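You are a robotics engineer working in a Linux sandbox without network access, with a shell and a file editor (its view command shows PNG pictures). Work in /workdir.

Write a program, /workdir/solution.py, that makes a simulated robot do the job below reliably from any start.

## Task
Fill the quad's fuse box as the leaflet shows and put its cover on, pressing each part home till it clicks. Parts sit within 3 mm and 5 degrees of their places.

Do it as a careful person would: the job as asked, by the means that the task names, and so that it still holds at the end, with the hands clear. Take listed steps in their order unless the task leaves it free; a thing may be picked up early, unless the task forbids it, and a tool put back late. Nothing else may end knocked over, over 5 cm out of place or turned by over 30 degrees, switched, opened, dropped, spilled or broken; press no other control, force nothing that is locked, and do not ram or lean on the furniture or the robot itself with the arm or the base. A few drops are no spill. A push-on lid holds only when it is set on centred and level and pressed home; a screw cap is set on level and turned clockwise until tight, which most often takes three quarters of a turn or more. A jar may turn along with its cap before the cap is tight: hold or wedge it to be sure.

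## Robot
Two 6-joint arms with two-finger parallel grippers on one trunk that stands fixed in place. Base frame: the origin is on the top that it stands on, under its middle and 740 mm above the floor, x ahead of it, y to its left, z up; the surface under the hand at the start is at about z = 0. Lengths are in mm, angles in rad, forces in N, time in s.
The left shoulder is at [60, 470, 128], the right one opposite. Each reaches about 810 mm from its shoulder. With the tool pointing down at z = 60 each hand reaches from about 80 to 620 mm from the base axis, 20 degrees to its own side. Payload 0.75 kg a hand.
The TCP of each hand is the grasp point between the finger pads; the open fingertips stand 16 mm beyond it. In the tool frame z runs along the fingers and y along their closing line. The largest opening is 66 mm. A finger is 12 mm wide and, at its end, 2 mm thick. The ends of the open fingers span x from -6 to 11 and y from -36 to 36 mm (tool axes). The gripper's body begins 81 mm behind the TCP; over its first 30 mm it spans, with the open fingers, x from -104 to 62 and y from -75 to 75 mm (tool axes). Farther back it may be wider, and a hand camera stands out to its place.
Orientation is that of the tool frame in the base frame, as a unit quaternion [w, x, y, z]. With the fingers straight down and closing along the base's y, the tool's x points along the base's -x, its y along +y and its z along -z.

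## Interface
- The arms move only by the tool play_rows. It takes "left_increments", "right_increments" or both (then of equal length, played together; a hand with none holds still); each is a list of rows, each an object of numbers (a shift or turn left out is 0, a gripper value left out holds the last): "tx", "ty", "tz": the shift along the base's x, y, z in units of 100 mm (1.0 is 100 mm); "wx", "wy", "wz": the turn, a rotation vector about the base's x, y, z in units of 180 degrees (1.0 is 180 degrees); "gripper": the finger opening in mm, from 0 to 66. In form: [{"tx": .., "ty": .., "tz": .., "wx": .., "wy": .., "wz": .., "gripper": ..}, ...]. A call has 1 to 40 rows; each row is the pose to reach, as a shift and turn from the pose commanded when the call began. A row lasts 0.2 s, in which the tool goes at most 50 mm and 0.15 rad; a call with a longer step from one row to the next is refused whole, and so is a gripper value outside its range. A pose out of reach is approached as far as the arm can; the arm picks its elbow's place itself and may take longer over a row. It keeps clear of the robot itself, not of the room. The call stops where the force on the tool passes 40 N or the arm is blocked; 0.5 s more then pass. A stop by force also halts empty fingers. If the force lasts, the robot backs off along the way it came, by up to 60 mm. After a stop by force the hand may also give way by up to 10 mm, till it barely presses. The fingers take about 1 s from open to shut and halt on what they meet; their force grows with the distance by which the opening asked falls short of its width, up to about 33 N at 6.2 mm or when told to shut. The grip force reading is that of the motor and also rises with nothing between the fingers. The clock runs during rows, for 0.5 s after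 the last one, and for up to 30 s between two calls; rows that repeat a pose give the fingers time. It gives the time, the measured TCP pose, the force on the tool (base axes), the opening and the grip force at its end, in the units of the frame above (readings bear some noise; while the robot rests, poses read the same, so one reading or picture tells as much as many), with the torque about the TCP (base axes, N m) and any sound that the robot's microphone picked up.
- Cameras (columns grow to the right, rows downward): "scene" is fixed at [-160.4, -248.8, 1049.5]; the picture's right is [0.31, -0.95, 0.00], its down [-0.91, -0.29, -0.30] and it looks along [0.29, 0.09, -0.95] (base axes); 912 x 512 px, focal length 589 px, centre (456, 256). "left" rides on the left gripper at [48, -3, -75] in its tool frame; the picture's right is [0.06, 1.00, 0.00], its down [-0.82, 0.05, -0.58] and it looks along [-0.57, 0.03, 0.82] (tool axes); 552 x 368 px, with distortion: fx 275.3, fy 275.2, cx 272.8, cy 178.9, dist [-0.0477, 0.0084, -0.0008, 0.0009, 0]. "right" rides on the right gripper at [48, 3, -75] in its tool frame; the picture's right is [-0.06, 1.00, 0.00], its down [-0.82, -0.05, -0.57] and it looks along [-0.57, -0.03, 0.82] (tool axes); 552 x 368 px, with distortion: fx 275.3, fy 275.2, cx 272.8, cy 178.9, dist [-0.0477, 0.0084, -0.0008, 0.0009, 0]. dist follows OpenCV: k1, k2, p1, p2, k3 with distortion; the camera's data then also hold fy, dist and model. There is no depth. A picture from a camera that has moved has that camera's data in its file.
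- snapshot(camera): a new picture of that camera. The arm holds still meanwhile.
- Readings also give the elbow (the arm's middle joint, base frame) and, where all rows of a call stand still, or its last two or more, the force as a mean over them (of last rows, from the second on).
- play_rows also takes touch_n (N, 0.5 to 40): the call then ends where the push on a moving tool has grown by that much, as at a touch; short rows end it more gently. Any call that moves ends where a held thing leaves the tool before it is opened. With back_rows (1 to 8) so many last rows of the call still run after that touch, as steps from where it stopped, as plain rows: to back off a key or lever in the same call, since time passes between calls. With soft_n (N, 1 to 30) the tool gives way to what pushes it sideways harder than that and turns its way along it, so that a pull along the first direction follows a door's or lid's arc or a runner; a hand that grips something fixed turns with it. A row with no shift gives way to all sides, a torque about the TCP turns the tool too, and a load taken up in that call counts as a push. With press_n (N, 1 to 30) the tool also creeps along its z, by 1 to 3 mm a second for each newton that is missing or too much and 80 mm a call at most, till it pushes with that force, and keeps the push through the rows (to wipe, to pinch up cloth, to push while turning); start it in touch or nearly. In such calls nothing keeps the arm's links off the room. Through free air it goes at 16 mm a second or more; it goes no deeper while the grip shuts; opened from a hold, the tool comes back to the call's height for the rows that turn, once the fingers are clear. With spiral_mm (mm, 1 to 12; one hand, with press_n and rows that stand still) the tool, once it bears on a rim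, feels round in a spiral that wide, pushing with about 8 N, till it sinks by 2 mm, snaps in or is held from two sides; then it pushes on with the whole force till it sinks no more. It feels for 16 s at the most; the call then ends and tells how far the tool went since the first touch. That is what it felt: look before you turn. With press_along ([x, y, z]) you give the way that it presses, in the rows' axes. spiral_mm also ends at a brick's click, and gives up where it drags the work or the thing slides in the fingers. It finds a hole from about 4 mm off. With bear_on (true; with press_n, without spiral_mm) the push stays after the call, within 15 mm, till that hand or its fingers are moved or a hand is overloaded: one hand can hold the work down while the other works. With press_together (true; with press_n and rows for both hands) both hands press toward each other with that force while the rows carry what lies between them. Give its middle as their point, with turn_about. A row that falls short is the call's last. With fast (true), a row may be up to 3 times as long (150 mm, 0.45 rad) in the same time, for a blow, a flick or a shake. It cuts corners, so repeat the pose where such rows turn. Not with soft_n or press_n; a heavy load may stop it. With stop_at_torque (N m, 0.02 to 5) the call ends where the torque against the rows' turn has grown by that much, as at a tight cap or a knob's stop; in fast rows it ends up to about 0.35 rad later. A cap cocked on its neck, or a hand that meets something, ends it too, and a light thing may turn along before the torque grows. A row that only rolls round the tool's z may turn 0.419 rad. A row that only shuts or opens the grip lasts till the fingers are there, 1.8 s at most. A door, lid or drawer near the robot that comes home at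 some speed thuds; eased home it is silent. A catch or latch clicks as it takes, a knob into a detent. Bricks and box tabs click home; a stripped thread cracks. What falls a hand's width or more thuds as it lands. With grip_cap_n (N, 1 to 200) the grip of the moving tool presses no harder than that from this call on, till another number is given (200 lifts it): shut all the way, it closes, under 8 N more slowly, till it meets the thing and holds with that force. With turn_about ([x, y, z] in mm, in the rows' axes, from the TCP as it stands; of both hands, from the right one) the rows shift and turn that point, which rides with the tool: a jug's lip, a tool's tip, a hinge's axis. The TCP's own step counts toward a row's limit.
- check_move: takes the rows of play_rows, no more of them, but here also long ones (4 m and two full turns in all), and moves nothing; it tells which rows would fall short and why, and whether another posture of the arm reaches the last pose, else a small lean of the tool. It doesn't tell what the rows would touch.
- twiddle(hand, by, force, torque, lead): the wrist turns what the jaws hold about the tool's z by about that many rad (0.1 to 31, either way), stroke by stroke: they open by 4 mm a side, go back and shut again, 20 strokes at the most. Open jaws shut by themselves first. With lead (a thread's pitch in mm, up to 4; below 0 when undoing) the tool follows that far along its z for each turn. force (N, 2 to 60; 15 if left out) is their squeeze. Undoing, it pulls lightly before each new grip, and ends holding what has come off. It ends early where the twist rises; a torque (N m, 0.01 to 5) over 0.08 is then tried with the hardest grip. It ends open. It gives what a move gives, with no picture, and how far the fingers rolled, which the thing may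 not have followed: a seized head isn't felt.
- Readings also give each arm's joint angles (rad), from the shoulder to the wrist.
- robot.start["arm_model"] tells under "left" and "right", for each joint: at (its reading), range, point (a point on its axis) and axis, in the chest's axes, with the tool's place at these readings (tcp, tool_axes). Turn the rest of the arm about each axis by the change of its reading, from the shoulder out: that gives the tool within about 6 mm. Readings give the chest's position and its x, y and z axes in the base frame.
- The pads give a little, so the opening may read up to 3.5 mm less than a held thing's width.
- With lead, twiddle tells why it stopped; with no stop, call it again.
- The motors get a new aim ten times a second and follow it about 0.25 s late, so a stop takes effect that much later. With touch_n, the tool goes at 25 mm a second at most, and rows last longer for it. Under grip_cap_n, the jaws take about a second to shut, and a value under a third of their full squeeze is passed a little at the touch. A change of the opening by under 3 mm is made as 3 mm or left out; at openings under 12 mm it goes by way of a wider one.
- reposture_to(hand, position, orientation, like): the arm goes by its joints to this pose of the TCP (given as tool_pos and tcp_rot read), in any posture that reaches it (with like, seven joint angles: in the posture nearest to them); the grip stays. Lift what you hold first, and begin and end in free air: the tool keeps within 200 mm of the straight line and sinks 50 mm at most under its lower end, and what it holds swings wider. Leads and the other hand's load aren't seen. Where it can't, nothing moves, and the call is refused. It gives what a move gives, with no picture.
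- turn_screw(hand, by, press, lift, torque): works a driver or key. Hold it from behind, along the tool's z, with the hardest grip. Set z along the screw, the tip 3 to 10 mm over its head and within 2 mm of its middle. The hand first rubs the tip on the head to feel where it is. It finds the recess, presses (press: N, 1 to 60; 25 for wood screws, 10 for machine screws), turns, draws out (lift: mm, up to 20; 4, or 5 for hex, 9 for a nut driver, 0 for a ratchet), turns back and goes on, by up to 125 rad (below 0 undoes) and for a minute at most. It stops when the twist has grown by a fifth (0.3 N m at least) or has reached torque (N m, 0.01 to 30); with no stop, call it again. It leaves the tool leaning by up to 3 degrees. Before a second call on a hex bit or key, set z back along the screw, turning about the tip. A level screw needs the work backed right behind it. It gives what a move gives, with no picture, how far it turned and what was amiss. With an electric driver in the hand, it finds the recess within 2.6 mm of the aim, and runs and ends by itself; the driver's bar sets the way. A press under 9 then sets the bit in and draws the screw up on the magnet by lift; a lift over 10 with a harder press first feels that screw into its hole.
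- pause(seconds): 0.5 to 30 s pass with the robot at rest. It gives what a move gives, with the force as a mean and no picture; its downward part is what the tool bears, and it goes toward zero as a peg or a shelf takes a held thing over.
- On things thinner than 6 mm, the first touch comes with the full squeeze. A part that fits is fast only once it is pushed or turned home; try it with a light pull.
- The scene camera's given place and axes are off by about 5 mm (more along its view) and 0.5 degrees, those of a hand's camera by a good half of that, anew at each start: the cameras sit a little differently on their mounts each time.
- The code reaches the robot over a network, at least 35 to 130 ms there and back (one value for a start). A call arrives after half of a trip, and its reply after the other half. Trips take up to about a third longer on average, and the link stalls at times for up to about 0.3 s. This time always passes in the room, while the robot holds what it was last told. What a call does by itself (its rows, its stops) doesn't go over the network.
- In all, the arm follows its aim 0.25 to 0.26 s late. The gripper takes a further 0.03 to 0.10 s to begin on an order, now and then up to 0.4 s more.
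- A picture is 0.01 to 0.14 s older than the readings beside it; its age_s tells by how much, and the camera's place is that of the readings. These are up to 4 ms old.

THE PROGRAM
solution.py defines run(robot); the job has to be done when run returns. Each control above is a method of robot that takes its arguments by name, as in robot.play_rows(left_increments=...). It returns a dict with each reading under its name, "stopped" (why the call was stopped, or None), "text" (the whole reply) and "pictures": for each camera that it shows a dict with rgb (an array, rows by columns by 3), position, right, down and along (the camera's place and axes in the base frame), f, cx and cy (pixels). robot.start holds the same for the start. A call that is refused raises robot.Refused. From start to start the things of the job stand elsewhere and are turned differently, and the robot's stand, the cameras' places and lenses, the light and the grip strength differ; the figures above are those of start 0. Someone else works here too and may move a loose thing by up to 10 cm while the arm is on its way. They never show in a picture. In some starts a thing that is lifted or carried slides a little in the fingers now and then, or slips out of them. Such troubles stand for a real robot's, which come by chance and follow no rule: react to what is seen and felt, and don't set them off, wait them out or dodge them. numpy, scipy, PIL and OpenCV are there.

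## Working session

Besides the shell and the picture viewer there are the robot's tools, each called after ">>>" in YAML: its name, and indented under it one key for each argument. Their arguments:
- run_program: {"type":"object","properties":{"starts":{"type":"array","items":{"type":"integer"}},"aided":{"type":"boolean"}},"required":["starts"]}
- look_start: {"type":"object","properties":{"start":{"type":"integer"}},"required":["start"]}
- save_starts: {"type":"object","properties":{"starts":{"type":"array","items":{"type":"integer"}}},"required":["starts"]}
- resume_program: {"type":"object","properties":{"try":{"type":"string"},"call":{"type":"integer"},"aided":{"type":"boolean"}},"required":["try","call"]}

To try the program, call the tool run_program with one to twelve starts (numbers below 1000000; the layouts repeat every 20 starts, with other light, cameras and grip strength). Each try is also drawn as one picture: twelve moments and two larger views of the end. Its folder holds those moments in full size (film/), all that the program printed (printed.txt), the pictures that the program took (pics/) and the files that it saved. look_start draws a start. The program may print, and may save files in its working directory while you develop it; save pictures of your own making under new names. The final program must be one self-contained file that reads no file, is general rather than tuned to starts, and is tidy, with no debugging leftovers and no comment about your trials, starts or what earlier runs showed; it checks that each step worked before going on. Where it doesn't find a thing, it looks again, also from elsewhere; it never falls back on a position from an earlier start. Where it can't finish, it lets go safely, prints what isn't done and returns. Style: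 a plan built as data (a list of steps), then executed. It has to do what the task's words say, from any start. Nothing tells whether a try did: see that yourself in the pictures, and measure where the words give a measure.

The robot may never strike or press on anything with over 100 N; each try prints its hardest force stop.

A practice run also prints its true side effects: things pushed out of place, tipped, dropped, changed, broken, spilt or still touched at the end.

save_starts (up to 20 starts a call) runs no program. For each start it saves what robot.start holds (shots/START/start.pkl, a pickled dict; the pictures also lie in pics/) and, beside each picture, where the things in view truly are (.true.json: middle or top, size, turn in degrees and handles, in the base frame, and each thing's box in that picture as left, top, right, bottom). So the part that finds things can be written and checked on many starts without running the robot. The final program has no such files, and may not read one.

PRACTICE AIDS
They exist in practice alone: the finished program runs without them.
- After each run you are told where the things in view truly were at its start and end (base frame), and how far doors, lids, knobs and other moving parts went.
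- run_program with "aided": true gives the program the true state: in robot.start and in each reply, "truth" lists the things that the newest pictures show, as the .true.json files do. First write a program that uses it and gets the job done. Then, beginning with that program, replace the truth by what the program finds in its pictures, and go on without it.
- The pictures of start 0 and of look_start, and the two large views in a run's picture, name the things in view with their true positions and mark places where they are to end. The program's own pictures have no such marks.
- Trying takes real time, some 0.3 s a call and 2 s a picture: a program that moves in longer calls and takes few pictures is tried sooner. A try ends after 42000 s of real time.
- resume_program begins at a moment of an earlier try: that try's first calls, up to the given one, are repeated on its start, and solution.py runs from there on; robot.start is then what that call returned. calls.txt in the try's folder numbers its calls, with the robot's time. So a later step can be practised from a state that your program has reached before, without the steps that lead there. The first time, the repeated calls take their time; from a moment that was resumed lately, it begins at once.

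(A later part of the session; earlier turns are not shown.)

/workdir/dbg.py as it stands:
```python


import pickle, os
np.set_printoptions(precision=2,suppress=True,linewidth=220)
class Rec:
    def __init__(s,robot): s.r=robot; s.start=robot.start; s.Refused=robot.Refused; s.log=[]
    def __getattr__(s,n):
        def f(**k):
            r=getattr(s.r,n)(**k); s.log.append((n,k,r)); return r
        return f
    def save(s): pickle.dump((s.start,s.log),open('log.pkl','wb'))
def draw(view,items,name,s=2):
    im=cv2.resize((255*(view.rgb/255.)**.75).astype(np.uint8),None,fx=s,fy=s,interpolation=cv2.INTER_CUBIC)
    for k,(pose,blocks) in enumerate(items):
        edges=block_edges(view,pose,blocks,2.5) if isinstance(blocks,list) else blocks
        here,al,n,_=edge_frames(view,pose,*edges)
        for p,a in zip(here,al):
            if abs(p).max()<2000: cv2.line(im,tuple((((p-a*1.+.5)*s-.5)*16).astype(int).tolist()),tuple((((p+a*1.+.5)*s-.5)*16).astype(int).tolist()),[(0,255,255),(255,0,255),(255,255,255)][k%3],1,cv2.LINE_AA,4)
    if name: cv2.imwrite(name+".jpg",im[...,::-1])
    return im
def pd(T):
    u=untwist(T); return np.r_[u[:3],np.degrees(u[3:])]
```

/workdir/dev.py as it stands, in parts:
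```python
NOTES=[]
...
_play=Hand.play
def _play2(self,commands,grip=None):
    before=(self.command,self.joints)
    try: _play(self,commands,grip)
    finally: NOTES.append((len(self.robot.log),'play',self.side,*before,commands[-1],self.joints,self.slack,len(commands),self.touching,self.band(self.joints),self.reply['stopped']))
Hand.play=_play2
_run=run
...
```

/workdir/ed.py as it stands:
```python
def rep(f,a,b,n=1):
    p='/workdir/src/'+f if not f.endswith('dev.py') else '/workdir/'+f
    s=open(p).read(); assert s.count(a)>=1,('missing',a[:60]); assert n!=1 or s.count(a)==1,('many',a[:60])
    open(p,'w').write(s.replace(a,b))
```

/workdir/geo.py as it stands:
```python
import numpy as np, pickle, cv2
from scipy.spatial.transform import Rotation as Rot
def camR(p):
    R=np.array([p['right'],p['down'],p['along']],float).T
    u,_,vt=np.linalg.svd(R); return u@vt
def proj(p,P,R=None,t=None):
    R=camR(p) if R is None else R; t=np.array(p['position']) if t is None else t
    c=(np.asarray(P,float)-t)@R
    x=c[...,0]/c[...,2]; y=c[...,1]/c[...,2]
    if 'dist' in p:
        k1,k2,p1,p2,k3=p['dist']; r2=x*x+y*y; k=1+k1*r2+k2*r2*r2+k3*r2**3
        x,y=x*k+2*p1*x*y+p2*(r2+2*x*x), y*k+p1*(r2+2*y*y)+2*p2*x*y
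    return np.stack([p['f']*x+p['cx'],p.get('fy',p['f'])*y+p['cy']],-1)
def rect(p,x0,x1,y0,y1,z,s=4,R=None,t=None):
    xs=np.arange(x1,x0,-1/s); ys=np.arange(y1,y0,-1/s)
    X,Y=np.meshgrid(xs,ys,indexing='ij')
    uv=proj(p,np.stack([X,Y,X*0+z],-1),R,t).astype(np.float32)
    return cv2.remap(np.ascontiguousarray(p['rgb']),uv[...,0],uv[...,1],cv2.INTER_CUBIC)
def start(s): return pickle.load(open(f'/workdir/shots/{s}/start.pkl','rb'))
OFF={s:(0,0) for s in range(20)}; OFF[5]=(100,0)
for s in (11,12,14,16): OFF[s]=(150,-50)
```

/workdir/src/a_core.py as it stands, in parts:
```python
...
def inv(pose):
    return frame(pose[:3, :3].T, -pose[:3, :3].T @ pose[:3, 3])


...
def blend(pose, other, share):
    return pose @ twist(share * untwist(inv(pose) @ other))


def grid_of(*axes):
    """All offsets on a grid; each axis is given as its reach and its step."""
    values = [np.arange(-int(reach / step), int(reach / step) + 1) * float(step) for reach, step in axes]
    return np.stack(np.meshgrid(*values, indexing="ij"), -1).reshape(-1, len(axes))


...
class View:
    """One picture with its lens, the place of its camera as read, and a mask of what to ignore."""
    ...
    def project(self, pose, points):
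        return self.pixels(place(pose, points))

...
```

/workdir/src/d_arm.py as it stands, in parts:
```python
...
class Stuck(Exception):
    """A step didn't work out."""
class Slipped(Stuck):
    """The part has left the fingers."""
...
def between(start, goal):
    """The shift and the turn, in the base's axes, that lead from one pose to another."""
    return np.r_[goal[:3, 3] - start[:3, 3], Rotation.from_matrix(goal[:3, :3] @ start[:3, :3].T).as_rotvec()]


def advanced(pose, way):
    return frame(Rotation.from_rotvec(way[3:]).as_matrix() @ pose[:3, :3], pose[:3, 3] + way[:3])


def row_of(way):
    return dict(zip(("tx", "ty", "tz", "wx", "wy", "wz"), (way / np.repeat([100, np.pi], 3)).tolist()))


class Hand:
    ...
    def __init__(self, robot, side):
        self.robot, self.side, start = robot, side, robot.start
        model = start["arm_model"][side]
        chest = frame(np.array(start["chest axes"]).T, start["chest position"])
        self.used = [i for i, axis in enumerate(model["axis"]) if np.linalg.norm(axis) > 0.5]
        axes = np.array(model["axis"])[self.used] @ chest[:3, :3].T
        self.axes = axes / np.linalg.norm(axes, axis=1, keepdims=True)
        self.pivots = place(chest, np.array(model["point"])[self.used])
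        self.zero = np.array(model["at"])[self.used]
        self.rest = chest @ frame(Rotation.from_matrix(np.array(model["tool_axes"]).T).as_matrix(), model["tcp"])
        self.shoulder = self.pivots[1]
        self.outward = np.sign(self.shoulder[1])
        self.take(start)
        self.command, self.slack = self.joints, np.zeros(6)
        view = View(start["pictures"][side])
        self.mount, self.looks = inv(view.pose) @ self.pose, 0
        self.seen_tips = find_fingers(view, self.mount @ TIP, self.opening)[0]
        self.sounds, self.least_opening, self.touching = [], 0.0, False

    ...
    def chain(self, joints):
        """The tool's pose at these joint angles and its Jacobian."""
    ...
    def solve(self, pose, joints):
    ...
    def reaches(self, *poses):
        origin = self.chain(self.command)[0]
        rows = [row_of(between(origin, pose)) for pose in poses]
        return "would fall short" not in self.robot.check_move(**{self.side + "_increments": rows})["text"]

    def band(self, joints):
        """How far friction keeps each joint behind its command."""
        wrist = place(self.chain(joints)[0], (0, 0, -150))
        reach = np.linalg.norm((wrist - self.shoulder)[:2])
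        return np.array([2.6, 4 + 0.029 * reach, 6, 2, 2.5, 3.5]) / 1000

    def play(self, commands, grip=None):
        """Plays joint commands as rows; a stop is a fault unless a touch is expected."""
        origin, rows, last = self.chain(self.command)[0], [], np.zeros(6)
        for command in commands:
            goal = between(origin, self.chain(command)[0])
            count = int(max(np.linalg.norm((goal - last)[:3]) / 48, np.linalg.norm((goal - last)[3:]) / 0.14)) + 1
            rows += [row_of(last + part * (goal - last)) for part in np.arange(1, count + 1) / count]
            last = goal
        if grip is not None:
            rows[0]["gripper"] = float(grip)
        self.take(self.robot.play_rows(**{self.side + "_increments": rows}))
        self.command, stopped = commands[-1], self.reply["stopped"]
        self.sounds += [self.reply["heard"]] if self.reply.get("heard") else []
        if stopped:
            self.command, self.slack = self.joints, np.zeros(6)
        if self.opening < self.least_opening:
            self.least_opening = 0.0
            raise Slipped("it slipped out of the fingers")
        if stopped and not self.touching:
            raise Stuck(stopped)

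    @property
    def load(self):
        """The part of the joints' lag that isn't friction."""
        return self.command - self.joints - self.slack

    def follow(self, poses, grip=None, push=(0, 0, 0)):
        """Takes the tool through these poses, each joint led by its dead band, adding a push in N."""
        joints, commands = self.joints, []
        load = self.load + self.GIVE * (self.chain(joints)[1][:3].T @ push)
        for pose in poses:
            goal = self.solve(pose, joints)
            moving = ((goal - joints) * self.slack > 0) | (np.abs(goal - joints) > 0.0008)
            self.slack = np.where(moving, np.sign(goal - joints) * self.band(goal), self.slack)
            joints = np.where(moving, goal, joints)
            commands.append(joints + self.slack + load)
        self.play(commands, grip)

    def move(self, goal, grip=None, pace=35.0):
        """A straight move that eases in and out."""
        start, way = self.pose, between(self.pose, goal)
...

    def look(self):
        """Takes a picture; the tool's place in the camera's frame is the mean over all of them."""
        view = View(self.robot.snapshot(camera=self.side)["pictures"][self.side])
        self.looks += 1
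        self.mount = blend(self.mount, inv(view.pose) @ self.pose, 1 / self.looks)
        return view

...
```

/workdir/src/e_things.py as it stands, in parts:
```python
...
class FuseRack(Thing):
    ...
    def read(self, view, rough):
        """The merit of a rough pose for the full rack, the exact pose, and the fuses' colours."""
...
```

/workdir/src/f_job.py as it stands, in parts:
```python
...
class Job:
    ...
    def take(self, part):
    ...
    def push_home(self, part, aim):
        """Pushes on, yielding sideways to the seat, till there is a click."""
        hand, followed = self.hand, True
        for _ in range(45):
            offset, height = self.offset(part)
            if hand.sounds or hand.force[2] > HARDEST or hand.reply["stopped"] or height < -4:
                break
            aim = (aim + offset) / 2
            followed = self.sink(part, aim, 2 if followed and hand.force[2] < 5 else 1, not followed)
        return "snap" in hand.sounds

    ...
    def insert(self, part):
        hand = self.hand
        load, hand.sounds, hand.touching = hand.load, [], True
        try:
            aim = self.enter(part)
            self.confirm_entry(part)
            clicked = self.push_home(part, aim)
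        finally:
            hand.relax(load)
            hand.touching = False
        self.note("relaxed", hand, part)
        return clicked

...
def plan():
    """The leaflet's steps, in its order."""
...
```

```bash
cd /workdir && python - <<'E'
import pickle,numpy as np
start,log=pickle.load(open('runs/017_start26/log.pkl','rb'))
for i,(n,k,r) in enumerate(log):
    if n=='play_rows' and 'out of reach' in r['text']:
        print(i+1,{a:b for a,b in r.items() if a not in('pictures','truth')}); break
for i,(n,k,r) in enumerate(log):
    if n=='check_move' and 'short' in r['text']:
        print(i+1,{a:b for a,b in r.items() if a not in('pictures','truth')})
print(start['arm_model'])
E
```

```text
354 {'stopped': None, 'text': "t: 488.3\nleft_tool_pos: [250.4, 402.5, 339.3]\nleft_tcp_rot: [-0.004, 0.706, 0.708, -0.001]\nleft_force: [0.1, -0.1, -0.1]\nleft_torque: [0.02, -0.02, -0.03]\nleft_opening: 43.9\nleft_grasp_force: 0.0\nleft_joint angles: [0.342, -0.44, 0.0, 1.62, -0.002, 1.969, -1.227]\nleft_elbow: [-9.9, 495.1, 424.9]\nright_tool_pos: [95.7, -362.1, 107.5]\nright_tcp_rot: [0.044, -0.66, 0.745, 0.085]\nright_force: [0.7, -2.8, 2.2]\nright_torque: [-0.08, 0.14, 0.03]\nright_opening: 41.8\nright_grasp_force: 0.2\nright_joint angles: [1.005, -0.967, 0.0, 2.684, 0.145, 1.293, -0.476]\nright_elbow: [-53.9, -650.0, 348.0]\nright hand out of reach, approached as far as the arm can: row 2 (row 2: the arm would meet the robot's body; short by 4.0 mm and 0.0 rad)\nright joints allow a turn about the tool's z of: [0.873, 0.0]\nchest position: [0.0, 0.1, 127.9]\nchest axes: [[1.0, 0.0, 0.0], [0.0, 1.0, 0.0], [0.0, 0.0, 1.0]]", 't': 488.3, 'left_tool_pos': [250.4, 402.5, 339.3], 'left_tcp_rot': [-0.004, 0.706, 0.708, -0.001], 'left_force': [0.1, -0.1, -0.1], 'left_torque':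 [0.02, -0.02, -0.03], 'left_opening': 43.9, 'left_grasp_force': 0.0, 'left_joint angles': [0.342, -0.44, 0.0, 1.62, -0.002, 1.969, -1.227], 'left_elbow': [-9.9, 495.1, 424.9], 'right_tool_pos': [95.7, -362.1, 107.5], 'right_tcp_rot': [0.044, -0.66, 0.745, 0.085], 'right_force': [0.7, -2.8, 2.2], 'right_torque': [-0.08, 0.14, 0.03], 'right_opening': 41.8, 'right_grasp_force': 0.2, 'right_joint angles': [1.005, -0.967, 0.0, 2.684, 0.145, 1.293, -0.476], 'right_elbow': [-53.9, -650.0, 348.0], 'right hand out of reach, approached as far as the arm can': "row 2 (row 2: the arm would meet the robot's body; short by 4.0 mm and 0.0 rad)", "right joints allow a turn about the tool's z of": [0.873, 0.0], 'chest position': [0.0, 0.1, 127.9], 'chest axes': [[1.0, 0.0, 0.0], [0.0, 1.0, 0.0], [0.0, 0.0, 1.0]]}
135 {'stopped': None, 'text': 'left hand would fall short: row 3, 4 (row 3: the arm is stretched; short by 21.0 mm and 0.0 rad; another posture of the arm reaches the last pose)', 'left hand would fall short': 'row 3, 4 (row 3: the arm is stretched; short by 21.0 mm and 0.0 rad; another posture of the arm reaches the last pose)'}
193 {'stopped': None, 'text': 'left hand would fall short: row 3 (row 3: the arm is stretched; short by 4.0 mm and 0.0 rad; another posture of the arm reaches the last pose)', 'left hand would fall short': 'row 3 (row 3: the arm is stretched; short by 4.0 mm and 0.0 rad; another posture of the arm reaches the last pose)'}
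351 {'stopped': None, 'text': "right hand would fall short: row 2 (row 2: the arm would meet the robot's body; short by 61.0 mm and 0.0 rad; another posture of the arm reaches the last pose)", 'right hand would fall short': "row 2 (row 2: the arm would meet the robot's body; short by 61.0 mm and 0.0 rad; another posture of the arm reaches the last pose)"}
381 {'stopped': None, 'text': "right hand would fall short: row 1, 2 (row 1: the arm would meet the robot's body; short by 44.0 mm and 0.105 rad; another posture of the arm reaches the last pose)", 'right hand would fall short': "row 1, 2 (row 1: the arm would meet the robot's body; short by 44.0 mm and 0.105 rad; another posture of the arm reaches the last pose)"}
420 {'stopped': None, 'text': 'right hand would fall short: row 1, 2, 3, 4 (row 1: joint 5 at its end (1 is at the shoulder); short by 524.0 mm and 2.862 rad; no clear posture reaches the last pose from here)', 'right hand would fall short': 'row 1, 2, 3, 4 (row 1: joint 5 at its end (1 is at the shoulder); short by 524.0 mm and 2.862 rad; no clear posture reaches the last pose from here)'}
421 {'stopped': None, 'text': 'right hand would fall short: row 1, 2, 3, 4 (row 1: joint 5 at its end (1 is at the shoulder); short by 526.0 mm and 2.915 rad; no clear posture reaches the last pose from here)', 'right hand would fall short': 'row 1, 2, 3, 4 (row 1: joint 5 at its end (1 is at the shoulder); short by 526.0 mm and 2.915 rad; no clear posture reaches the last pose from here)'}
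422 {'stopped': None, 'text': 'right hand would fall short: row 1, 2, 3, 4 (row 1: joint 5 at its end (1 is at the shoulder); short by 522.0 mm and 2.81 rad; no clear posture reaches the last pose from here)', 'right hand would fall short': 'row 1, 2, 3, 4 (row 1: joint 5 at its end (1 is at the shoulder); short by 522.0 mm and 2.81 rad; no clear posture reaches the last pose from here)'}
423 {'stopped': None, 'text': 'right hand would fall short: row 1, 2, 3, 4 (row 1: joint 5 at its end (1 is at the shoulder); short by 520.0 mm and 2.758 rad; no clear posture reaches the last pose from here)', 'right hand would fall short': 'row 1, 2, 3, 4 (row 1: joint 5 at its end (1 is at the shoulder); short by 520.0 mm and 2.758 rad; no clear posture reaches the last pose from here)'}
424 {'stopped': None, 'text': 'right hand would fall short: row 1, 2, 3, 4 (row 1: joint 5 at its end (1 is at the shoulder); short by 531.0 mm and 3.019 rad; no clear posture reaches the last pose from here)', 'right hand would fall short': 'row 1, 2, 3, 4 (row 1: joint 5 at its end (1 is at the shoulder); short by 531.0 mm and 3.019 rad; no clear posture reaches the last pose from here)'}
425 {'stopped': None, 'text': 'right hand would fall short: row 1, 2, 3, 4 (row 1: joint 5 at its end (1 is at the shoulder); short by 519.0 mm and 2.723 rad; no clear posture reaches the last pose from here)', 'right hand would fall short': 'row 1, 2, 3, 4 (row 1: joint 5 at its end (1 is at the shoulder); short by 519.0 mm and 2.723 rad; no clear posture reaches the last pose from here)'}
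426 {'stopped': None, 'text': 'right hand would fall short: row 1, 2, 3, 4 (row 1: joint 5 at its end (1 is at the shoulder); short by 518.0 mm and 2.67 rad; no clear posture reaches the last pose from here)', 'right hand would fall short': 'row 1, 2, 3, 4 (row 1: joint 5 at its end (1 is at the shoulder); short by 518.0 mm and 2.67 rad; no clear posture reaches the last pose from here)'}
427 {'stopped': None, 'text': 'right hand would fall short: row 1, 2, 3, 4 (row 1: joint 5 at its end (1 is at the shoulder); short by 536.0 mm and 3.124 rad; no clear posture reaches the last pose from here)', 'right hand would fall short': 'row 1, 2, 3, 4 (row 1: joint 5 at its end (1 is at the shoulder); short by 536.0 mm and 3.124 rad; no clear posture reaches the last pose from here)'}
{'left': {'at': [0.88366, 0.17034, 0.0, 1.37689, -0.00017, 1.60692, 0.88104], 'range': [[-3.05433, 3.05433], [-1.81514, 1.22173], [0.0, 0.0], [0.03491, 3.10669], [-3.05433, 3.05433], [-1.8326, 2.19911], [-3.05433, 3.05433]], 'point': [[60.0, 470.0, -48.0], [60.0, 470.0, 0.0], [60.0, 470.0, 0.0], [129.5, 385.3, 285.6], [256.3, 230.8, 290.3], [319.7, 153.5, 292.7], [318.9, 154.5, 187.9]], 'axis': [[0.0, 0.0, -1.0], [0.7731, 0.6343, 0.0], [0.0, 0.0, 0.0], [0.7731, 0.6343, 0.0], [-0.6342, 0.7728, -0.0236], [0.773, 0.6343, 0.0002], [0.0078, -0.0098, 0.9999]], 'slides': [False, False, False, False, False, False, False], 'tcp': [318.3, 155.4, 92.9], 'tool_axes': [[-1.0, 0.0017, 0.007], [0.0018, 1.0, 0.0098], [-0.007, 0.0098, -0.9999]]}, 'right': {'at': [0.7278, 0.2049, 0.0, 1.32715, 0.00209, 1.62071, 0.72536], 'range': [[-3.05433, 3.05433], [-1.81514, 1.22173], [0.0, 0.0], [0.03491, 3.10669], [-3.05433, 3.05433], [-1.8326, 2.19911], [-3.05433, 3.05433]], 'point': [[60.0, -470.0, -48.0], [60.0, -470.0, 0.0],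 [60.0, -470.0, 0.0], [149.1, -390.6, 281.6], [298.3, -257.6, 289.4], [372.9, -191.2, 293.2], [371.9, -191.8, 188.5]], 'axis': [[0.0, 0.0, 1.0], [-0.6653, 0.7466, 0.0], [0.0, 0.0, 0.0], [-0.6653, 0.7466, 0.0], [0.7461, 0.6648, 0.0387], [-0.6653, 0.7466, 0.0022], [-0.0098, -0.0059, -0.9999]], 'slides': [False, False, False, False, False, False, False], 'tcp': [371.0, -192.3, 93.5], 'tool_axes': [[-1.0, -0.0018, 0.0091], [-0.0019, 1.0, -0.0058], [-0.009, -0.0059, -0.9999]]}}
```

```bash
cd /workdir && cp -r src src_bak017 && python - <<'E'
from ed import rep
rep('d_arm.py','''        self.command, self.slack = self.joints, np.zeros(6)
        view = View(start''','''        self.command, self.slack = self.pose, np.zeros(6)
        view = View(start''')
rep('d_arm.py','''        origin = self.chain(self.command)[0]
        rows = [row_of(between(origin, pose)) for pose in poses]
''','''        rows = [row_of(between(self.command, pose)) for pose in poses]
''')
s=open('src/d_arm.py').read()
a=s.index('    def play(self'); b=s.index('    def look(self')
s=s[:a]+'''    def play(self, commands, grip=None):
        """Plays commanded poses as rows; a stop is a fault unless a touch is expected."""
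        path, lag = [], self.lag
        for last, command in zip([self.command] + commands, commands):
            way = between(last, command)
            count = int(max(np.linalg.norm(way[:3]) / 48, np.linalg.norm(way[3:]) / 0.14)) + 1
            path += [advanced(last, way * part) for part in np.arange(1, count + 1) / count]
        while path:
            rows = [row_of(between(self.command, pose)) for pose in path[:40]]
            if grip is not None:
                rows[0]["gripper"] = float(grip)
            self.take(self.robot.play_rows(**{self.side + "_increments": rows}))
            self.command, path, stopped = path[len(rows) - 1], path[40:], self.reply["stopped"]
            self.clicked |= any(sound in str(self.reply.get("heard")) for sound in ("snap", "click"))
            if stopped:
                self.command, self.slack, path = self.pose, np.zeros(6), []
            elif "out of reach" in self.reply["text"]:
                self.command, self.slack, path = advanced(self.pose, lag), np.zeros(6), []
            if self.opening < self.least_opening:
                self.least_opening = 0.0
                raise Slipped("it slipped out of the fingers")
            if stopped and not self.touching:
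                raise Stuck(stopped)

    @property
    def lag(self):
        """How far the tool is behind its command, friction aside."""
        return between(self.chain(self.joints + self.slack)[0], self.command)

    def follow(self, poses, grip=None, push=(0, 0, 0)):
        """Takes the tool through these poses, each joint led by its dead band, adding a push in N."""
        joints, slack, commands = self.joints, self.slack, []
        give = self.GIVE * (self.chain(joints)[1][:3].T @ push)
        for pose in poses:
            goal = self.solve(pose, joints)
            moving = ((goal - joints) * slack > 0) | (np.abs(goal - joints) > 0.0008)
            slack = np.where(moving, np.sign(goal - joints) * self.band(goal), slack)
            joints = np.where(moving, goal, joints)
            commands.append(advanced(self.chain(joints + slack + give)[0], self.lag))
        self.play(commands, grip, slack)

    def move(self, goal, grip=None, pace=35.0):
        """A straight move that eases in and out."""
        start, way = self.pose, between(self.pose, goal)
        count = min(30, int(np.ceil(1.5 * max(np.linalg.norm(way[:3]) / pace, np.linalg.norm(way[3:]) / 0.11))) + 1)
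        parts = np.arange(1, count + 1) / count
        self.follow([advanced(start, way * part ** 2 * (3 - 2 * part)) for part in parts], grip)

    def settle(self, goal, within, below=1.5, tries=5):
        """Moves to the goal till the fingertips are that near to it, sideways and in height."""
        for _ in range(tries):
            self.move(goal, pace=15)
            miss = (self.pose @ self.tips - goal @ self.tips)[:3, 3]
            if np.linalg.norm(miss[:2]) < within and abs(miss[2]) < below:
                break
        if np.linalg.norm(miss) > 3 + within + below:
            raise Stuck("the hand doesn't get there")

    def relax(self, lag):
        """Stays in place and stops pushing; lag is what it was in free air."""
        self.play([advanced(self.pose, lag)] * 2, slack=np.zeros(6))

    def grip(self, opening):
        self.least_opening = 0.0
        self.play([self.command], opening)

'''+s[b:]
s=s.replace("def play(self, commands, grip=None):","def play(self, commands, grip=None, slack=None):")
s=s.replace('''        path, lag = [], self.lag
''','''        path, lag = [], self.lag
        self.slack = self.slack if slack is None else slack
''')
s=s.replace("self.sounds, self.least_opening, self.touching = [], 0.0, False","self.least_opening, self.touching, self.clicked = 0.0, False, False")
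open('src/d_arm.py','w').write(s)
rep('f_job.py','if hand.sounds or hand.force','if hand.clicked or hand.force')
rep('f_job.py','return "snap" in hand.sounds','return hand.clicked')
rep('f_job.py','load, hand.sounds, hand.touching = hand.load, [], True','lag, hand.clicked, hand.touching = hand.lag, False, True')
rep('f_job.py','hand.relax(load)','hand.relax(lag)')
rep('dev.py','''def _play2(self,commands,grip=None):
    before=(self.command,self.joints)
    try: _play(self,commands,grip)
    finally: NOTES.append((len(self.robot.log),'play',self.side,*before,commands[-1],self.joints,self.slack,len(commands),self.touching,self.band(self.joints),self.reply['stopped']))
''','''def _play2(self,commands,grip=None,slack=None):
    try: _play(self,commands,grip,slack)
    finally:
        r=self.reply; n=len(self.robot.log)
        if 'out of reach' in r['text']: print(n,'SHORT',[l for l in r['text'].split('\\n') if 'out of reach' in l][0][55:],file=LOG)
        if r.get('heard') not in (None,'snap'): print(n,'HEARD',r['heard'])
        NOTES.append((n,'play',self.side,self.lag,self.pose,self.joints,self.touching,r['stopped']))
''')
E
grep -n "green" runs/017_start32/notes.txt | head -20; python - <<'E'
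import pickle,numpy as np
for run in ('017_start32','017_start31'):
  start,log=pickle.load(open(f'/workdir/runs/{run}/log.pkl','rb'))
  print(set(str(r.get('heard')) for n,k,r in log))
E
```

```text
11:25 colours {-100: 'orange', -60: 'yellow', -20: 'red', 20: 'white', 60: 'green', 100: 'blue'} 1.37 [21. 39. 0.]
90:152 feel green fuse s 0.78 n27 [ 0. -1.1 0.9 -0.3 0.2 -0.2] 28.1
92:156 feel green fuse s 0.69 S n27 [-0.1 -1.3 0.7 0.3 0.4 -0.2] 28.1
95:158 feel green fuse s 0.64 S n125 [-0.1 -1.3 0.7 0.2 0.5 -0.1] 28.1
98:160 feel green fuse s 0.65 S n125 [ 0. -1.2 0.8 -0.2 0.4 -0.1] 28.1
101:162 feel green fuse s 0.55 n125 [-0.3 0.8 2.5 3.6 0.3 0. ] 28.1
117:176 feel green fuse s 0.57 n125 [ 0.3 1.6 -2.4 21.8 0.1 -0.1] 28.1
140:203 feel green fuse s 0.68 n125 [-0. -1. 3.5 17.5 -0. 0.6] 28.1
143:205 feel green fuse s 0.62 n125 [-0.1 -1.7 2.6 21.6 0.2 0.6] 28.1
146:207 feel green fuse s 0.58 n125 [ 0.2 -2.3 1.7 26.3 0.1 0.7] 28.1
149:211 feel green fuse s 0.67 n27 [ 0.1 -1. 3.5 17.1 0.1 0.9] 28.1
167:227 feel green fuse s 0.66 n27 [ 0.2 -1.8 3.6 14.9 -0.1 0.8] 28.1
{'snap', 'None'}
{'snap', 'None'}
```

```bash
cd /workdir && awk '$1>=165 && $1<=225' runs/017_start32/notes.txt | cut -c1-170
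```

```text
165 sink [0. 0.] [1.8 0.3] h 13.3 [ 0.5 -0.3 -0.1] [-3. 6. -1.] ([281.0, -152.0, 50.0], 3, -90.0)
166 sink [0. 0.] [-0.3 -0.7] h 13.2 [ 0. 0.3 -0.1] [ 2. -7. -0.] ([279.0, -153.0, 50.0], 4, -90.0)
167 sink [0. 0.] [-0.5 -0.2] h 13.4 [-0. -0.2 0.3] [ 3. -5. 0.] ([279.0, -152.0, 50.0], 4, -90.0)
168 sink [0. 0.] [-1.8 0.1] h 13.4 [-0.1 0.1 -0.3] [-2. 4. 4.] ([278.0, -152.0, 50.0], 4, -91.0)
169 sink [0. 0.] [-1.5 -0.4] h 13.3 [-0.2 0.2 -0.1] [-5. 9. 8.] ([278.0, -152.0, 50.0], 4, -90.0)
170 sink [0. 0.] [-0.6 -0.7] h 13.4 [-0. 0.1 0.2] [-5. 7. 7.] ([279.0, -153.0, 50.0], 4, -90.0)
171 sink [0. 0.] [-0.5 -0.2] h 13.3 [-0.2 0.1 0.1] [ 2. -7. 5.] ([279.0, -152.0, 50.0], 4, -90.0)
172 sink [0. 0.] [-0.5 -0.3] h 13.3 [-0.2 0.1 0.1] [-5. 9. 11.] ([279.0, -152.0, 50.0], 4, -90.0)
173 sink [0. 0.] [-0.4 -0.3] h 13.3 [0.1 0.1 0. ] [-4. 7. 11.] ([279.0, -152.0, 50.0], 4, -90.0)
174 sink [0. 1.] [-0.5 2.1] h 11.7 [-0. -0.1 -0.2] [ 1. -7. 6.] ([279.0, -150.0, 49.0], 4, -90.0)
175 sink [0. 1.] [-0.9 2. ] h 6.3 [ 0.5 0.2 -0.1] [-4. 5. 7.] ([279.0, -150.0, 43.0], 3, -90.0)
176 feel green fuse s 0.57 n125 [ 0.3 1.6 -2.4 21.8 0.1 -0.1] 28.1
177 sink [-0.6 4.3] [-5. -0.7] h -2.6 [-0.1 -0.3 -1.9] [ 8. -26. -3.] ([279.0, -149.0, 41.0], 9, -90.0)
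178 sink [-2.8 1.8] [-5.3 -0.7] h -2.6 [-0.6 0.1 -0.5] [ 9. -32. -4.] ([279.0, -149.0, 41.0], 9, -90.0)
179 sink [-4.1 0.5] [-5.3 -0.3] h -2.4 [0.1 0.1 0.2] [ 7. -32. -7.] ([278.0, -149.0, 41.0], 8, -90.0)
180 sink [-4.7 0.1] [-5.5 -0.4] h -2.3 [-0.3 0.1 0.2] [ 4. -24. 9.] ([278.0, -149.0, 41.0], 8, -90.0)
181 sink [-5.1 -0.1] [-5.4 -0.2] h -2.3 [0.1 0.1 0. ] [ 2. -21. 6.] ([278.0, -149.0, 41.0], 8, -90.0)
182 sink [-5.2 -0.2] [-5.5 -0.3] h -2.4 [-0.3 0.2 -0.1] [ 4. -27. 11.] ([278.0, -149.0, 41.0], 8, -90.0)
183 sink [-5.4 -0.2] [-5.4 -0.2] h -2.3 [-0.1 0.1 0.1] [ 1. -18. 11.] ([278.0, -149.0, 41.0], 8, -90.0)
184 sink [-5.4 -0.2] [-5.4 -0.3] h -2.3 [ 0.1 -0.1 -0. ] [ 0. -15. 14.] ([278.0, -149.0, 41.0], 8, -90.0)
185 sink [-5.4 -0.3] [-5.5 -0.4] h -2.4 [-0.1 -0.1 -0.3] [ 2. -18. 17.] ([278.0, -149.0, 41.0], 8, -90.0)
186 sink [-5.4 -0.3] [-5.6 -0.4] h -2.4 [-0.2 -0.2 0. ] [ 2. -18. 22.] ([278.0, -149.0, 41.0], 8, -90.0)
187 sink [-5.5 -0.4] [-5.5 -0.3] h -2.4 [ 0.1 -0.1 0.1] [ -0. -17. 17.] ([278.0, -149.0, 41.0], 7, -90.0)
188 sink [-5.5 -0.3] [-5.7 -0.3] h -2.5 [-0.2 0.3 -0. ] [ -1. -13. 21.] ([278.0, -149.0, 41.0], 7, -90.0)
189 sink [-5.6 -0.3] [-5.5 -0.4] h -2.6 [ 0. 0. -0.] [ 0. -15. 24.] ([278.0, -149.0, 41.0], 7, -90.0)
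190 sink [-5.6 -0.3] [-5.7 -0.6] h -2.7 [-0.2 -0.1 -0. ] [ 1. -13. 31.] ([278.0, -149.0, 41.0], 7, -90.0)
191 sink [-5.6 -0.5] [-5.7 -0.5] h -2.8 [-0. 0. 0.2] [ 0. -15. 26.] ([278.0, -149.0, 41.0], 7, -90.0)
192 sink [-5.7 -0.5] [-5.8 -0.6] h -3.1 [-0.3 0.3 0.1] [-2. -8. 27.] ([278.0, -149.0, 41.0], 7, -90.0)
193 sink [-5.7 -0.5] [-5.6 -0.5] h -3.1 [0.2 0. 0.2] [ -1. -12. 28.] ([278.0, -149.0, 41.0], 6, -90.0)
194 sink [-5.7 -0.5] [-5.6 -0.4] h -3.5 [-0. -0.1 -0.1] [ -1. -11. 32.] ([278.0, -149.0, 41.0], 6, -90.0)
195 sink [-5.6 -0.5] [-6.1 -0.5] h -3.7 [-0.1 0.2 0.1] [ -0. -16. 32.] ([278.0, -150.0, 41.0], 6, -90.0)
196 sink [-5.9 -0.5] [-5.7 0.3] h -5.8 [ 0.2 -0.2 0.2] [ 1. -19. 31.] ([278.0, -150.0, 40.0], 6, -90.0)
197 relaxed [-5. -0.5] h -6.3 [ 0.2 0.3 -1.7] [-1. 14. -3.] ([279.0, -150.0, 40.0], 3, -91.0)
197 fault it doesn't click
203 feel green fuse s 0.68 n125 [-0. -1. 3.5 17.5 -0. 0.6] 28.1
203 see fuse box m 1.74 w 4 [-3.1 -1.2 -2.2 0.8 0.7 -0.6]
203 hover [3.6 0.6] h 68.9 [-5.1 -0.7 1.5] [-2. 6. -0.] ([282.0, -151.0, 106.0], 3, -89.0)
205 feel green fuse s 0.62 n125 [-0.1 -1.7 2.6 21.6 0.2 0.6] 28.1
205 see fuse box m 1.79 w 4 [ 0. 1.3 0.8 -0.4 0.1 0.2]
205 hover [-1.9 -1.8] h 39.2 [4.6 0.3 0.2] [-3. 5. -0.] ([277.0, -153.0, 77.0], 3, -90.0)
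207 feel green fuse s 0.58 n125 [ 0.2 -2.3 1.7 26.3 0.1 0.7] 28.1
207 see fuse box m 1.78 w 4 [-1.3 -0.5 -1.4 0.3 0.5 -0.4]
207 hover [0.7 0.3] h 23.6 [ 4.7 -0.5 -0.4] [ 2. -5. -2.] ([279.0, -150.0, 61.0], 2, -91.0)
211 feel green fuse s 0.67 n27 [ 0.1 -1. 3.5 17.1 0.1 0.9] 28.1
211 see fuse box m 1.62 w 1 [-1.7 0.3 -0.3 -0. 0.2 -0.5]
211 hover [ 0.2 -0.4] h 18.0 [-9. -0.1 1. ] [ 0. 3. -0.] ([279.0, -148.0, 55.0], 7, -90.0)
212 sink [0. 0.] [ 1.4 -0.1] h 19.7 [-0.9 0. 0.2] [-2. 5. 0.] ([278.0, -151.0, 56.0], 2, -91.0)
213 sink [0. 0.] [0.8 1.4] h 15.4 [ 0.7 -0.1 0.3] [-2. 5. 0.] ([277.0, -150.0, 52.0], 3, -91.0)
214 sink [0. 0.] [-2. -1.1] h 14.8 [-0.2 0.4 -0.6] [-0. -0. 1.] ([274.0, -152.0, 51.0], 3, -92.0)
215 sink [0. 0.] [0.9 0.6] h 13.8 [0.2 0.1 0.2] [ 2. -6. -1.] ([277.0, -151.0, 50.0], 2, -92.0)
216 sink [0. 0.] [ 0.1 -0. ] h 13.7 [ 0.2 -0.3 0.1] [ 2. -3. -1.] ([276.0, -151.0, 50.0], 2, -92.0)
217 sink [0. 0.] [-0.8 -1.2] h 14.0 [-0.5 -0.2 0. ] [-1. 2. 6.] ([275.0, -152.0, 50.0], 1, -92.0)
218 sink [0. 0.] [-0.8 -0.9] h 14.1 [-0.2 0. -0.4] [-2. 3. 4.] ([276.0, -152.0, 50.0], 2, -92.0)
219 sink [0. 0.] [0.1 1.3] h 14.1 [0. 0.3 0.3] [ 2. -6. 3.] ([276.0, -150.0, 50.0], 2, -92.0)
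220 sink [0. 0.] [ 1.4 -0.4] h 11.8 [ 0.1 -0.1 -0. ] [-2. 3. 7.] ([277.0, -151.0, 48.0], 2, -92.0)
221 sink [0. 0.] [ 1.1 -0.2] h 10.8 [-0.2 -0. 0.1] [ 5. -12. 2.] ([277.0, -151.0, 47.0], 1, -92.0)
222 sink [0. 0.] [1.2 0. ] h 10.9 [ 0. -0.2 0.4] [ 4. -11. -2.] ([277.0, -151.0, 47.0], 1, -91.0)
223 sink [0. 0.] [ 1. -0.1] h 10.7 [-0.2 0.1 0.1] [ 4. -6. 6.] ([278.0, -151.0, 47.0], 1, -92.0)
224 sink [0. 0.] [1. 0.2] h 9.6 [-0. -0.1 0.1] [ 3. -8. 6.] ([277.0, -151.0, 46.0], 1, -91.0)
225 sink [0. 0.] [1.1 0.1] h 9.4 [-0.1 -0. 0.1] [ 3. -6. 8.] ([277.0, -151.0, 46.0], 1, -91.0)
```

```bash
cd /workdir && cat mont.py; cd runs/017_start32 && python - <<'E'
import cv2,numpy as np
ims=[]
for n in (152,156,160,162,176,203,205,207,211):
    im=cv2.imread(f'd{n}_feel.jpg'); c=im[230:560,340:760].copy(); cv2.putText(c,str(n),(5,20),0,.7,(255,255,255),2); ims.append(c)
cv2.imwrite('/workdir/v/a.png',np.vstack([np.hstack(ims[i:i+3]) for i in (0,3,6)]))
E
```

```text
import sys
from PIL import Image, ImageDraw
def mont(files,out,cols=3,scale=1.0,crop=None):
    ims=[]
    for f in files:
        im=Image.open(f).convert('RGB') if isinstance(f,str) else Image.fromarray(f)
        if crop: im=im.crop(crop)
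        im=im.resize((int(im.width*scale),int(im.height*scale)),Image.LANCZOS)
        if isinstance(f,str): ImageDraw.Draw(im).text((3,3),f.split('/')[-1],fill=(255,255,0))
        ims.append(im)
    w=max(i.width for i in ims);h=max(i.height for i in ims)
    cols=min(cols,len(ims))
    W=Image.new('RGB',(w*cols,h*((len(ims)+cols-1)//cols)))
    for i,im in enumerate(ims): W.paste(im,((i%cols)*w,(i//cols)*h))
    W.save(out)
if __name__=='__main__':
    mont(sys.argv[4:],sys.argv[1],int(sys.argv[2]),float(sys.argv[3]))
```

View /workdir/v/a.png

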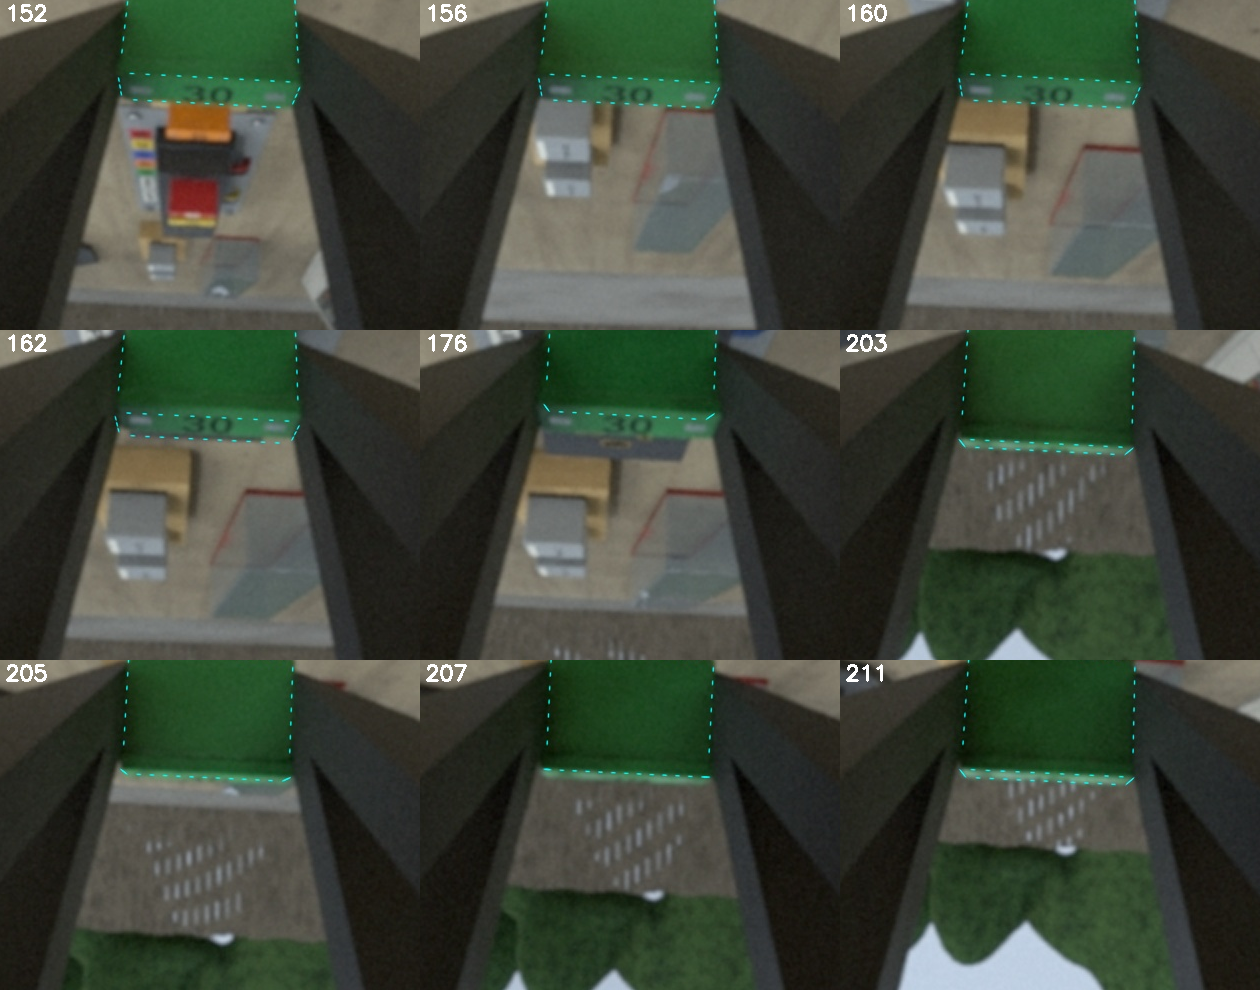

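```bash
cd /workdir && cat data.py; cd runs/017_start32 && python - <<'E'
import cv2,numpy as np
ims=[]
for n in (152,156,160,162,176,203,205,207,211):
    im=cv2.imread(f'd{n}_feel.jpg'); c=im[40:370,340:760].copy(); cv2.putText(c,str(n),(5,20),0,.7,(255,255,255),2); ims.append(c)
cv2.imwrite('/workdir/v/a.png',np.vstack([np.hstack(ims[i:i+3]) for i in (0,3,6)]))
E
```

```text
import pickle,glob,time,sys
for f in sorted(glob.glob('/workdir/src/[a-z]_*.py')): exec(compile(open(f).read(),f,'exec'))
exec(open('/workdir/dbg.py').read())
from geo import OFF
from mont import mont
def load(run):
    """views of a run's log, in order"""
    start,log=pickle.load(open(f'/workdir/runs/{run}/log.pkl','rb'))
    tips={}
    for side in ('left','right'):
        v=View(start['pictures'][side]); tool=inv(v.pose)@reading_pose(start,side)
        P,s=find_fingers(v,tool@TIP,start[side+'_opening']); tips[side]=inv(tool)@P
    last=start; out=[]
    for i,(n,k,r) in enumerate(log):
        if n=='snapshot':
            side=k['camera']; v=View(r['pictures'][side]); v.side=side; v.truth=r.get('truth'); v.call=i
            if side=='scene': v.mask=np.zeros((v.height,v.width),np.float32)
            else:
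                v.tool=inv(v.pose)@reading_pose(last,side); v.opening=last[side+'_opening']; v.tips=tips[side]; v.mask=finger_mask(v,v.tool@tips[side],v.opening); v.reply=last
            out.append(v)
        elif 'left_tool_pos' in r: last=r
    return out
```

View /workdir/v/a.png

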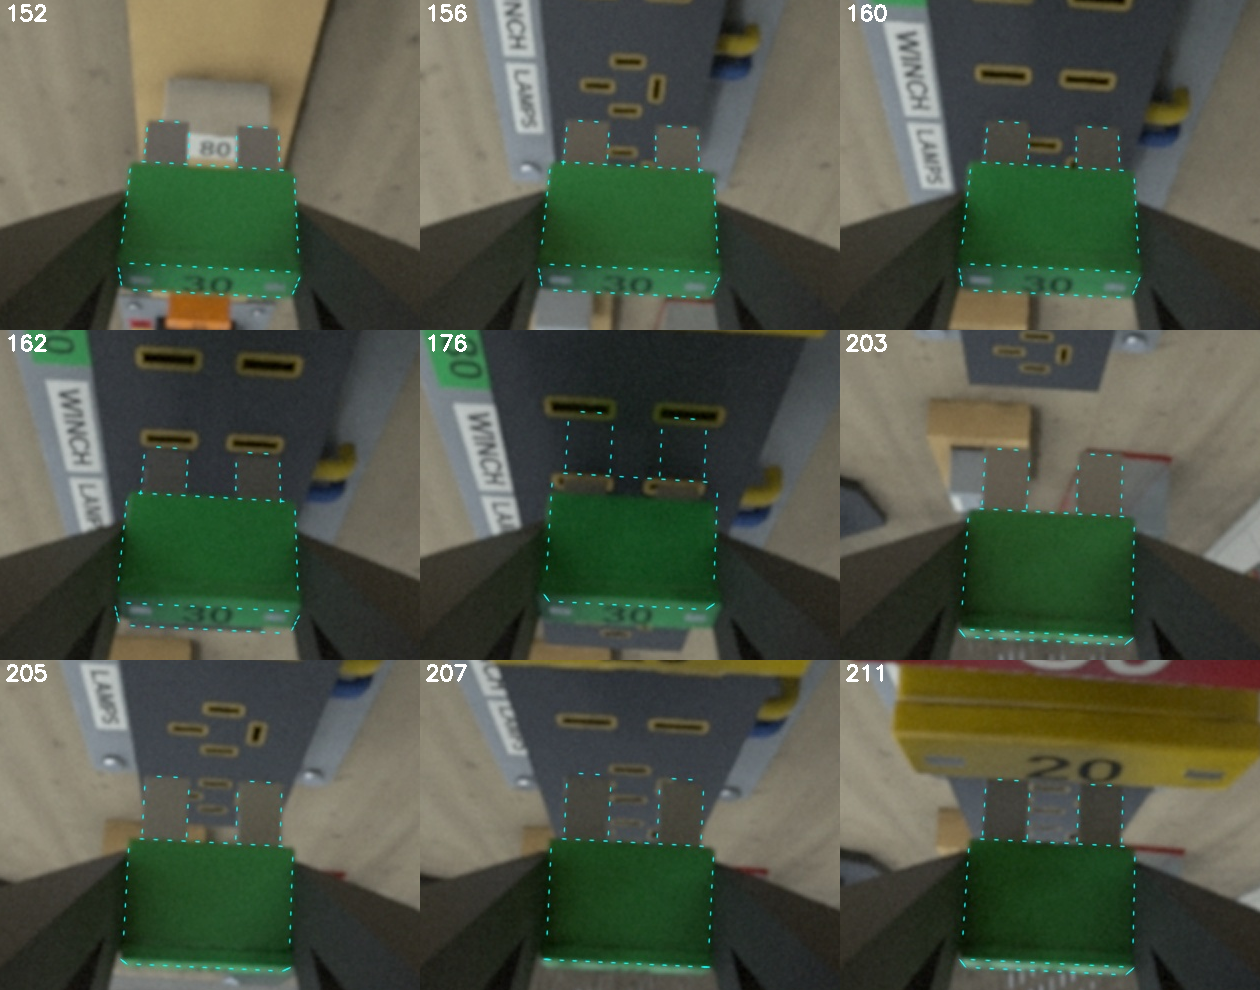

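```bash
cd /workdir && cat > t_feel.py <<'E'
exec(open('data.py').read())
PARTS={p[2].name:p[2] for p in plan() if len(p)>2 and isinstance(p[2],Part)}
def cases(runs):
    out=[]
    for run in runs:
        views={v.call+1:v for v in load(run)}; notes=pickle.load(open(f'runs/{run}/notes.pkl','rb'))
        groups={}
        for t in notes:
            if t[1]=='feel' and t[2]!='cover': groups.setdefault(t[2],[]).append(t)
        for name,g in groups.items():
            g=g[:6]
            if len(g)<6: continue
            ref=blend(g[1][3],g[2][3],.5)
            for i,t in enumerate(g):
                v=views[t[0]]; v.mask=v.mask*0
                out.append((run,t[0],name,i,v,t[7]@ref,t[7]@t[3],t[5],t[6]))
    return out
if __name__=='__main__':
    runs=[r.split('/')[-1] for r in sorted(glob.glob('runs/017*'))]
    C=cases(runs); print(len(C))
    corners = grid_of((14, 14), (4, 4), (12, 12)) + (0, 0, 12)
    for run,n,name,i,v,ref,got,s,grasp in C:
        d=np.abs(v.project(ref,corners)-v.project(got,corners)).max()
        if d>2 or s<0.62: print(run,n,name,i,round(s,2),'px',round(d,1),pd(inv(ref)@got).round(1),'lean',round(np.degrees(np.arccos(-grasp[2,2]))))
E
python t_feel.py
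```

```text
306
017_start21 104 red fuse 5 0.79 px 3.1 [-0.  -0.4  0.2 -3.  -0.  -0.2] lean 0
017_start21 155 green fuse 5 0.69 px 2.9 [ 0.  -0.1  0.3 -2.3 -0.3 -0.5] lean 10
017_start21 254 blue fuse 5 0.82 px 2.4 [-0.2 -0.3  0.5 -2.6  0.  -0.2] lean 0
017_start26 177 green fuse 5 0.78 px 2.1 [-0.1  0.5  1.  -2.4 -0.5  0.1] lean 10
017_start31 142 green fuse 4 0.76 px 3.4 [-0.2 -2.2 -1.5  0.4 -0.4  0.9] lean 30
017_start31 144 green fuse 5 0.67 px 19.0 [  0.5  -6.1   1.6 -25.7  -2.3  -0.2] lean 30
017_start32 44 yellow fuse 0 0.77 px 2.9 [-0.1 -0.3  0.6  0.5  0.5  0.1] lean 20
017_start32 63 yellow fuse 5 0.73 px 2.5 [-0.1  1.   1.2 -2.3 -0.8  0.6] lean 20
017_start32 162 green fuse 4 0.55 px 4.8 [-0.2  2.1  1.8  3.4 -0.2  0.2] lean 30
017_start32 176 green fuse 5 0.57 px 15.3 [ 0.3  2.9 -3.1 21.6 -0.3  0.1] lean 30
017_start32 312 blue fuse 0 0.77 px 2.6 [ 0.  -0.1  1.2 -0.8  0.  -0.2] lean 20
017_start32 316 blue fuse 1 0.67 px 2.4 [ 0.1 -0.2  0.8  0.  -0.1 -0. ] lean 20
017_start32 318 blue fuse 2 0.67 px 2.4 [-0.1  0.2 -0.8 -0.   0.1  0. ] lean 20
017_start32 322 blue fuse 3 0.67 px 4.2 [-0.2  0.6 -0.5 -1.4 -0.2 -0. ] lean 20
017_start32 325 blue fuse 4 0.63 px 3.0 [-0.2  0.7 -0.1 -1.  -0.   0.3] lean 20
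017_start32 337 blue fuse 5 0.71 px 3.8 [-0.3  0.4  0.2 -2.9 -0.2  0.3] lean 20
017_start34 139 green fuse 0 0.88 px 10.0 [ 0.1  0.3  3.6  1.1 -0.1  0.2] lean 30
017_start34 292 winch relay 0 0.87 px 4.6 [-0.1 -0.2  1.9 -0.9  0.2  0.1] lean 15
017_start36 154 green fuse 4 0.68 px 6.6 [-0.1  1.4  0.9  8.   0.3 -0.2] lean 30
017_start36 168 green fuse 5 0.66 px 2.3 [-0.1  1.7  0.9  2.9  0.2 -0.4] lean 30
```

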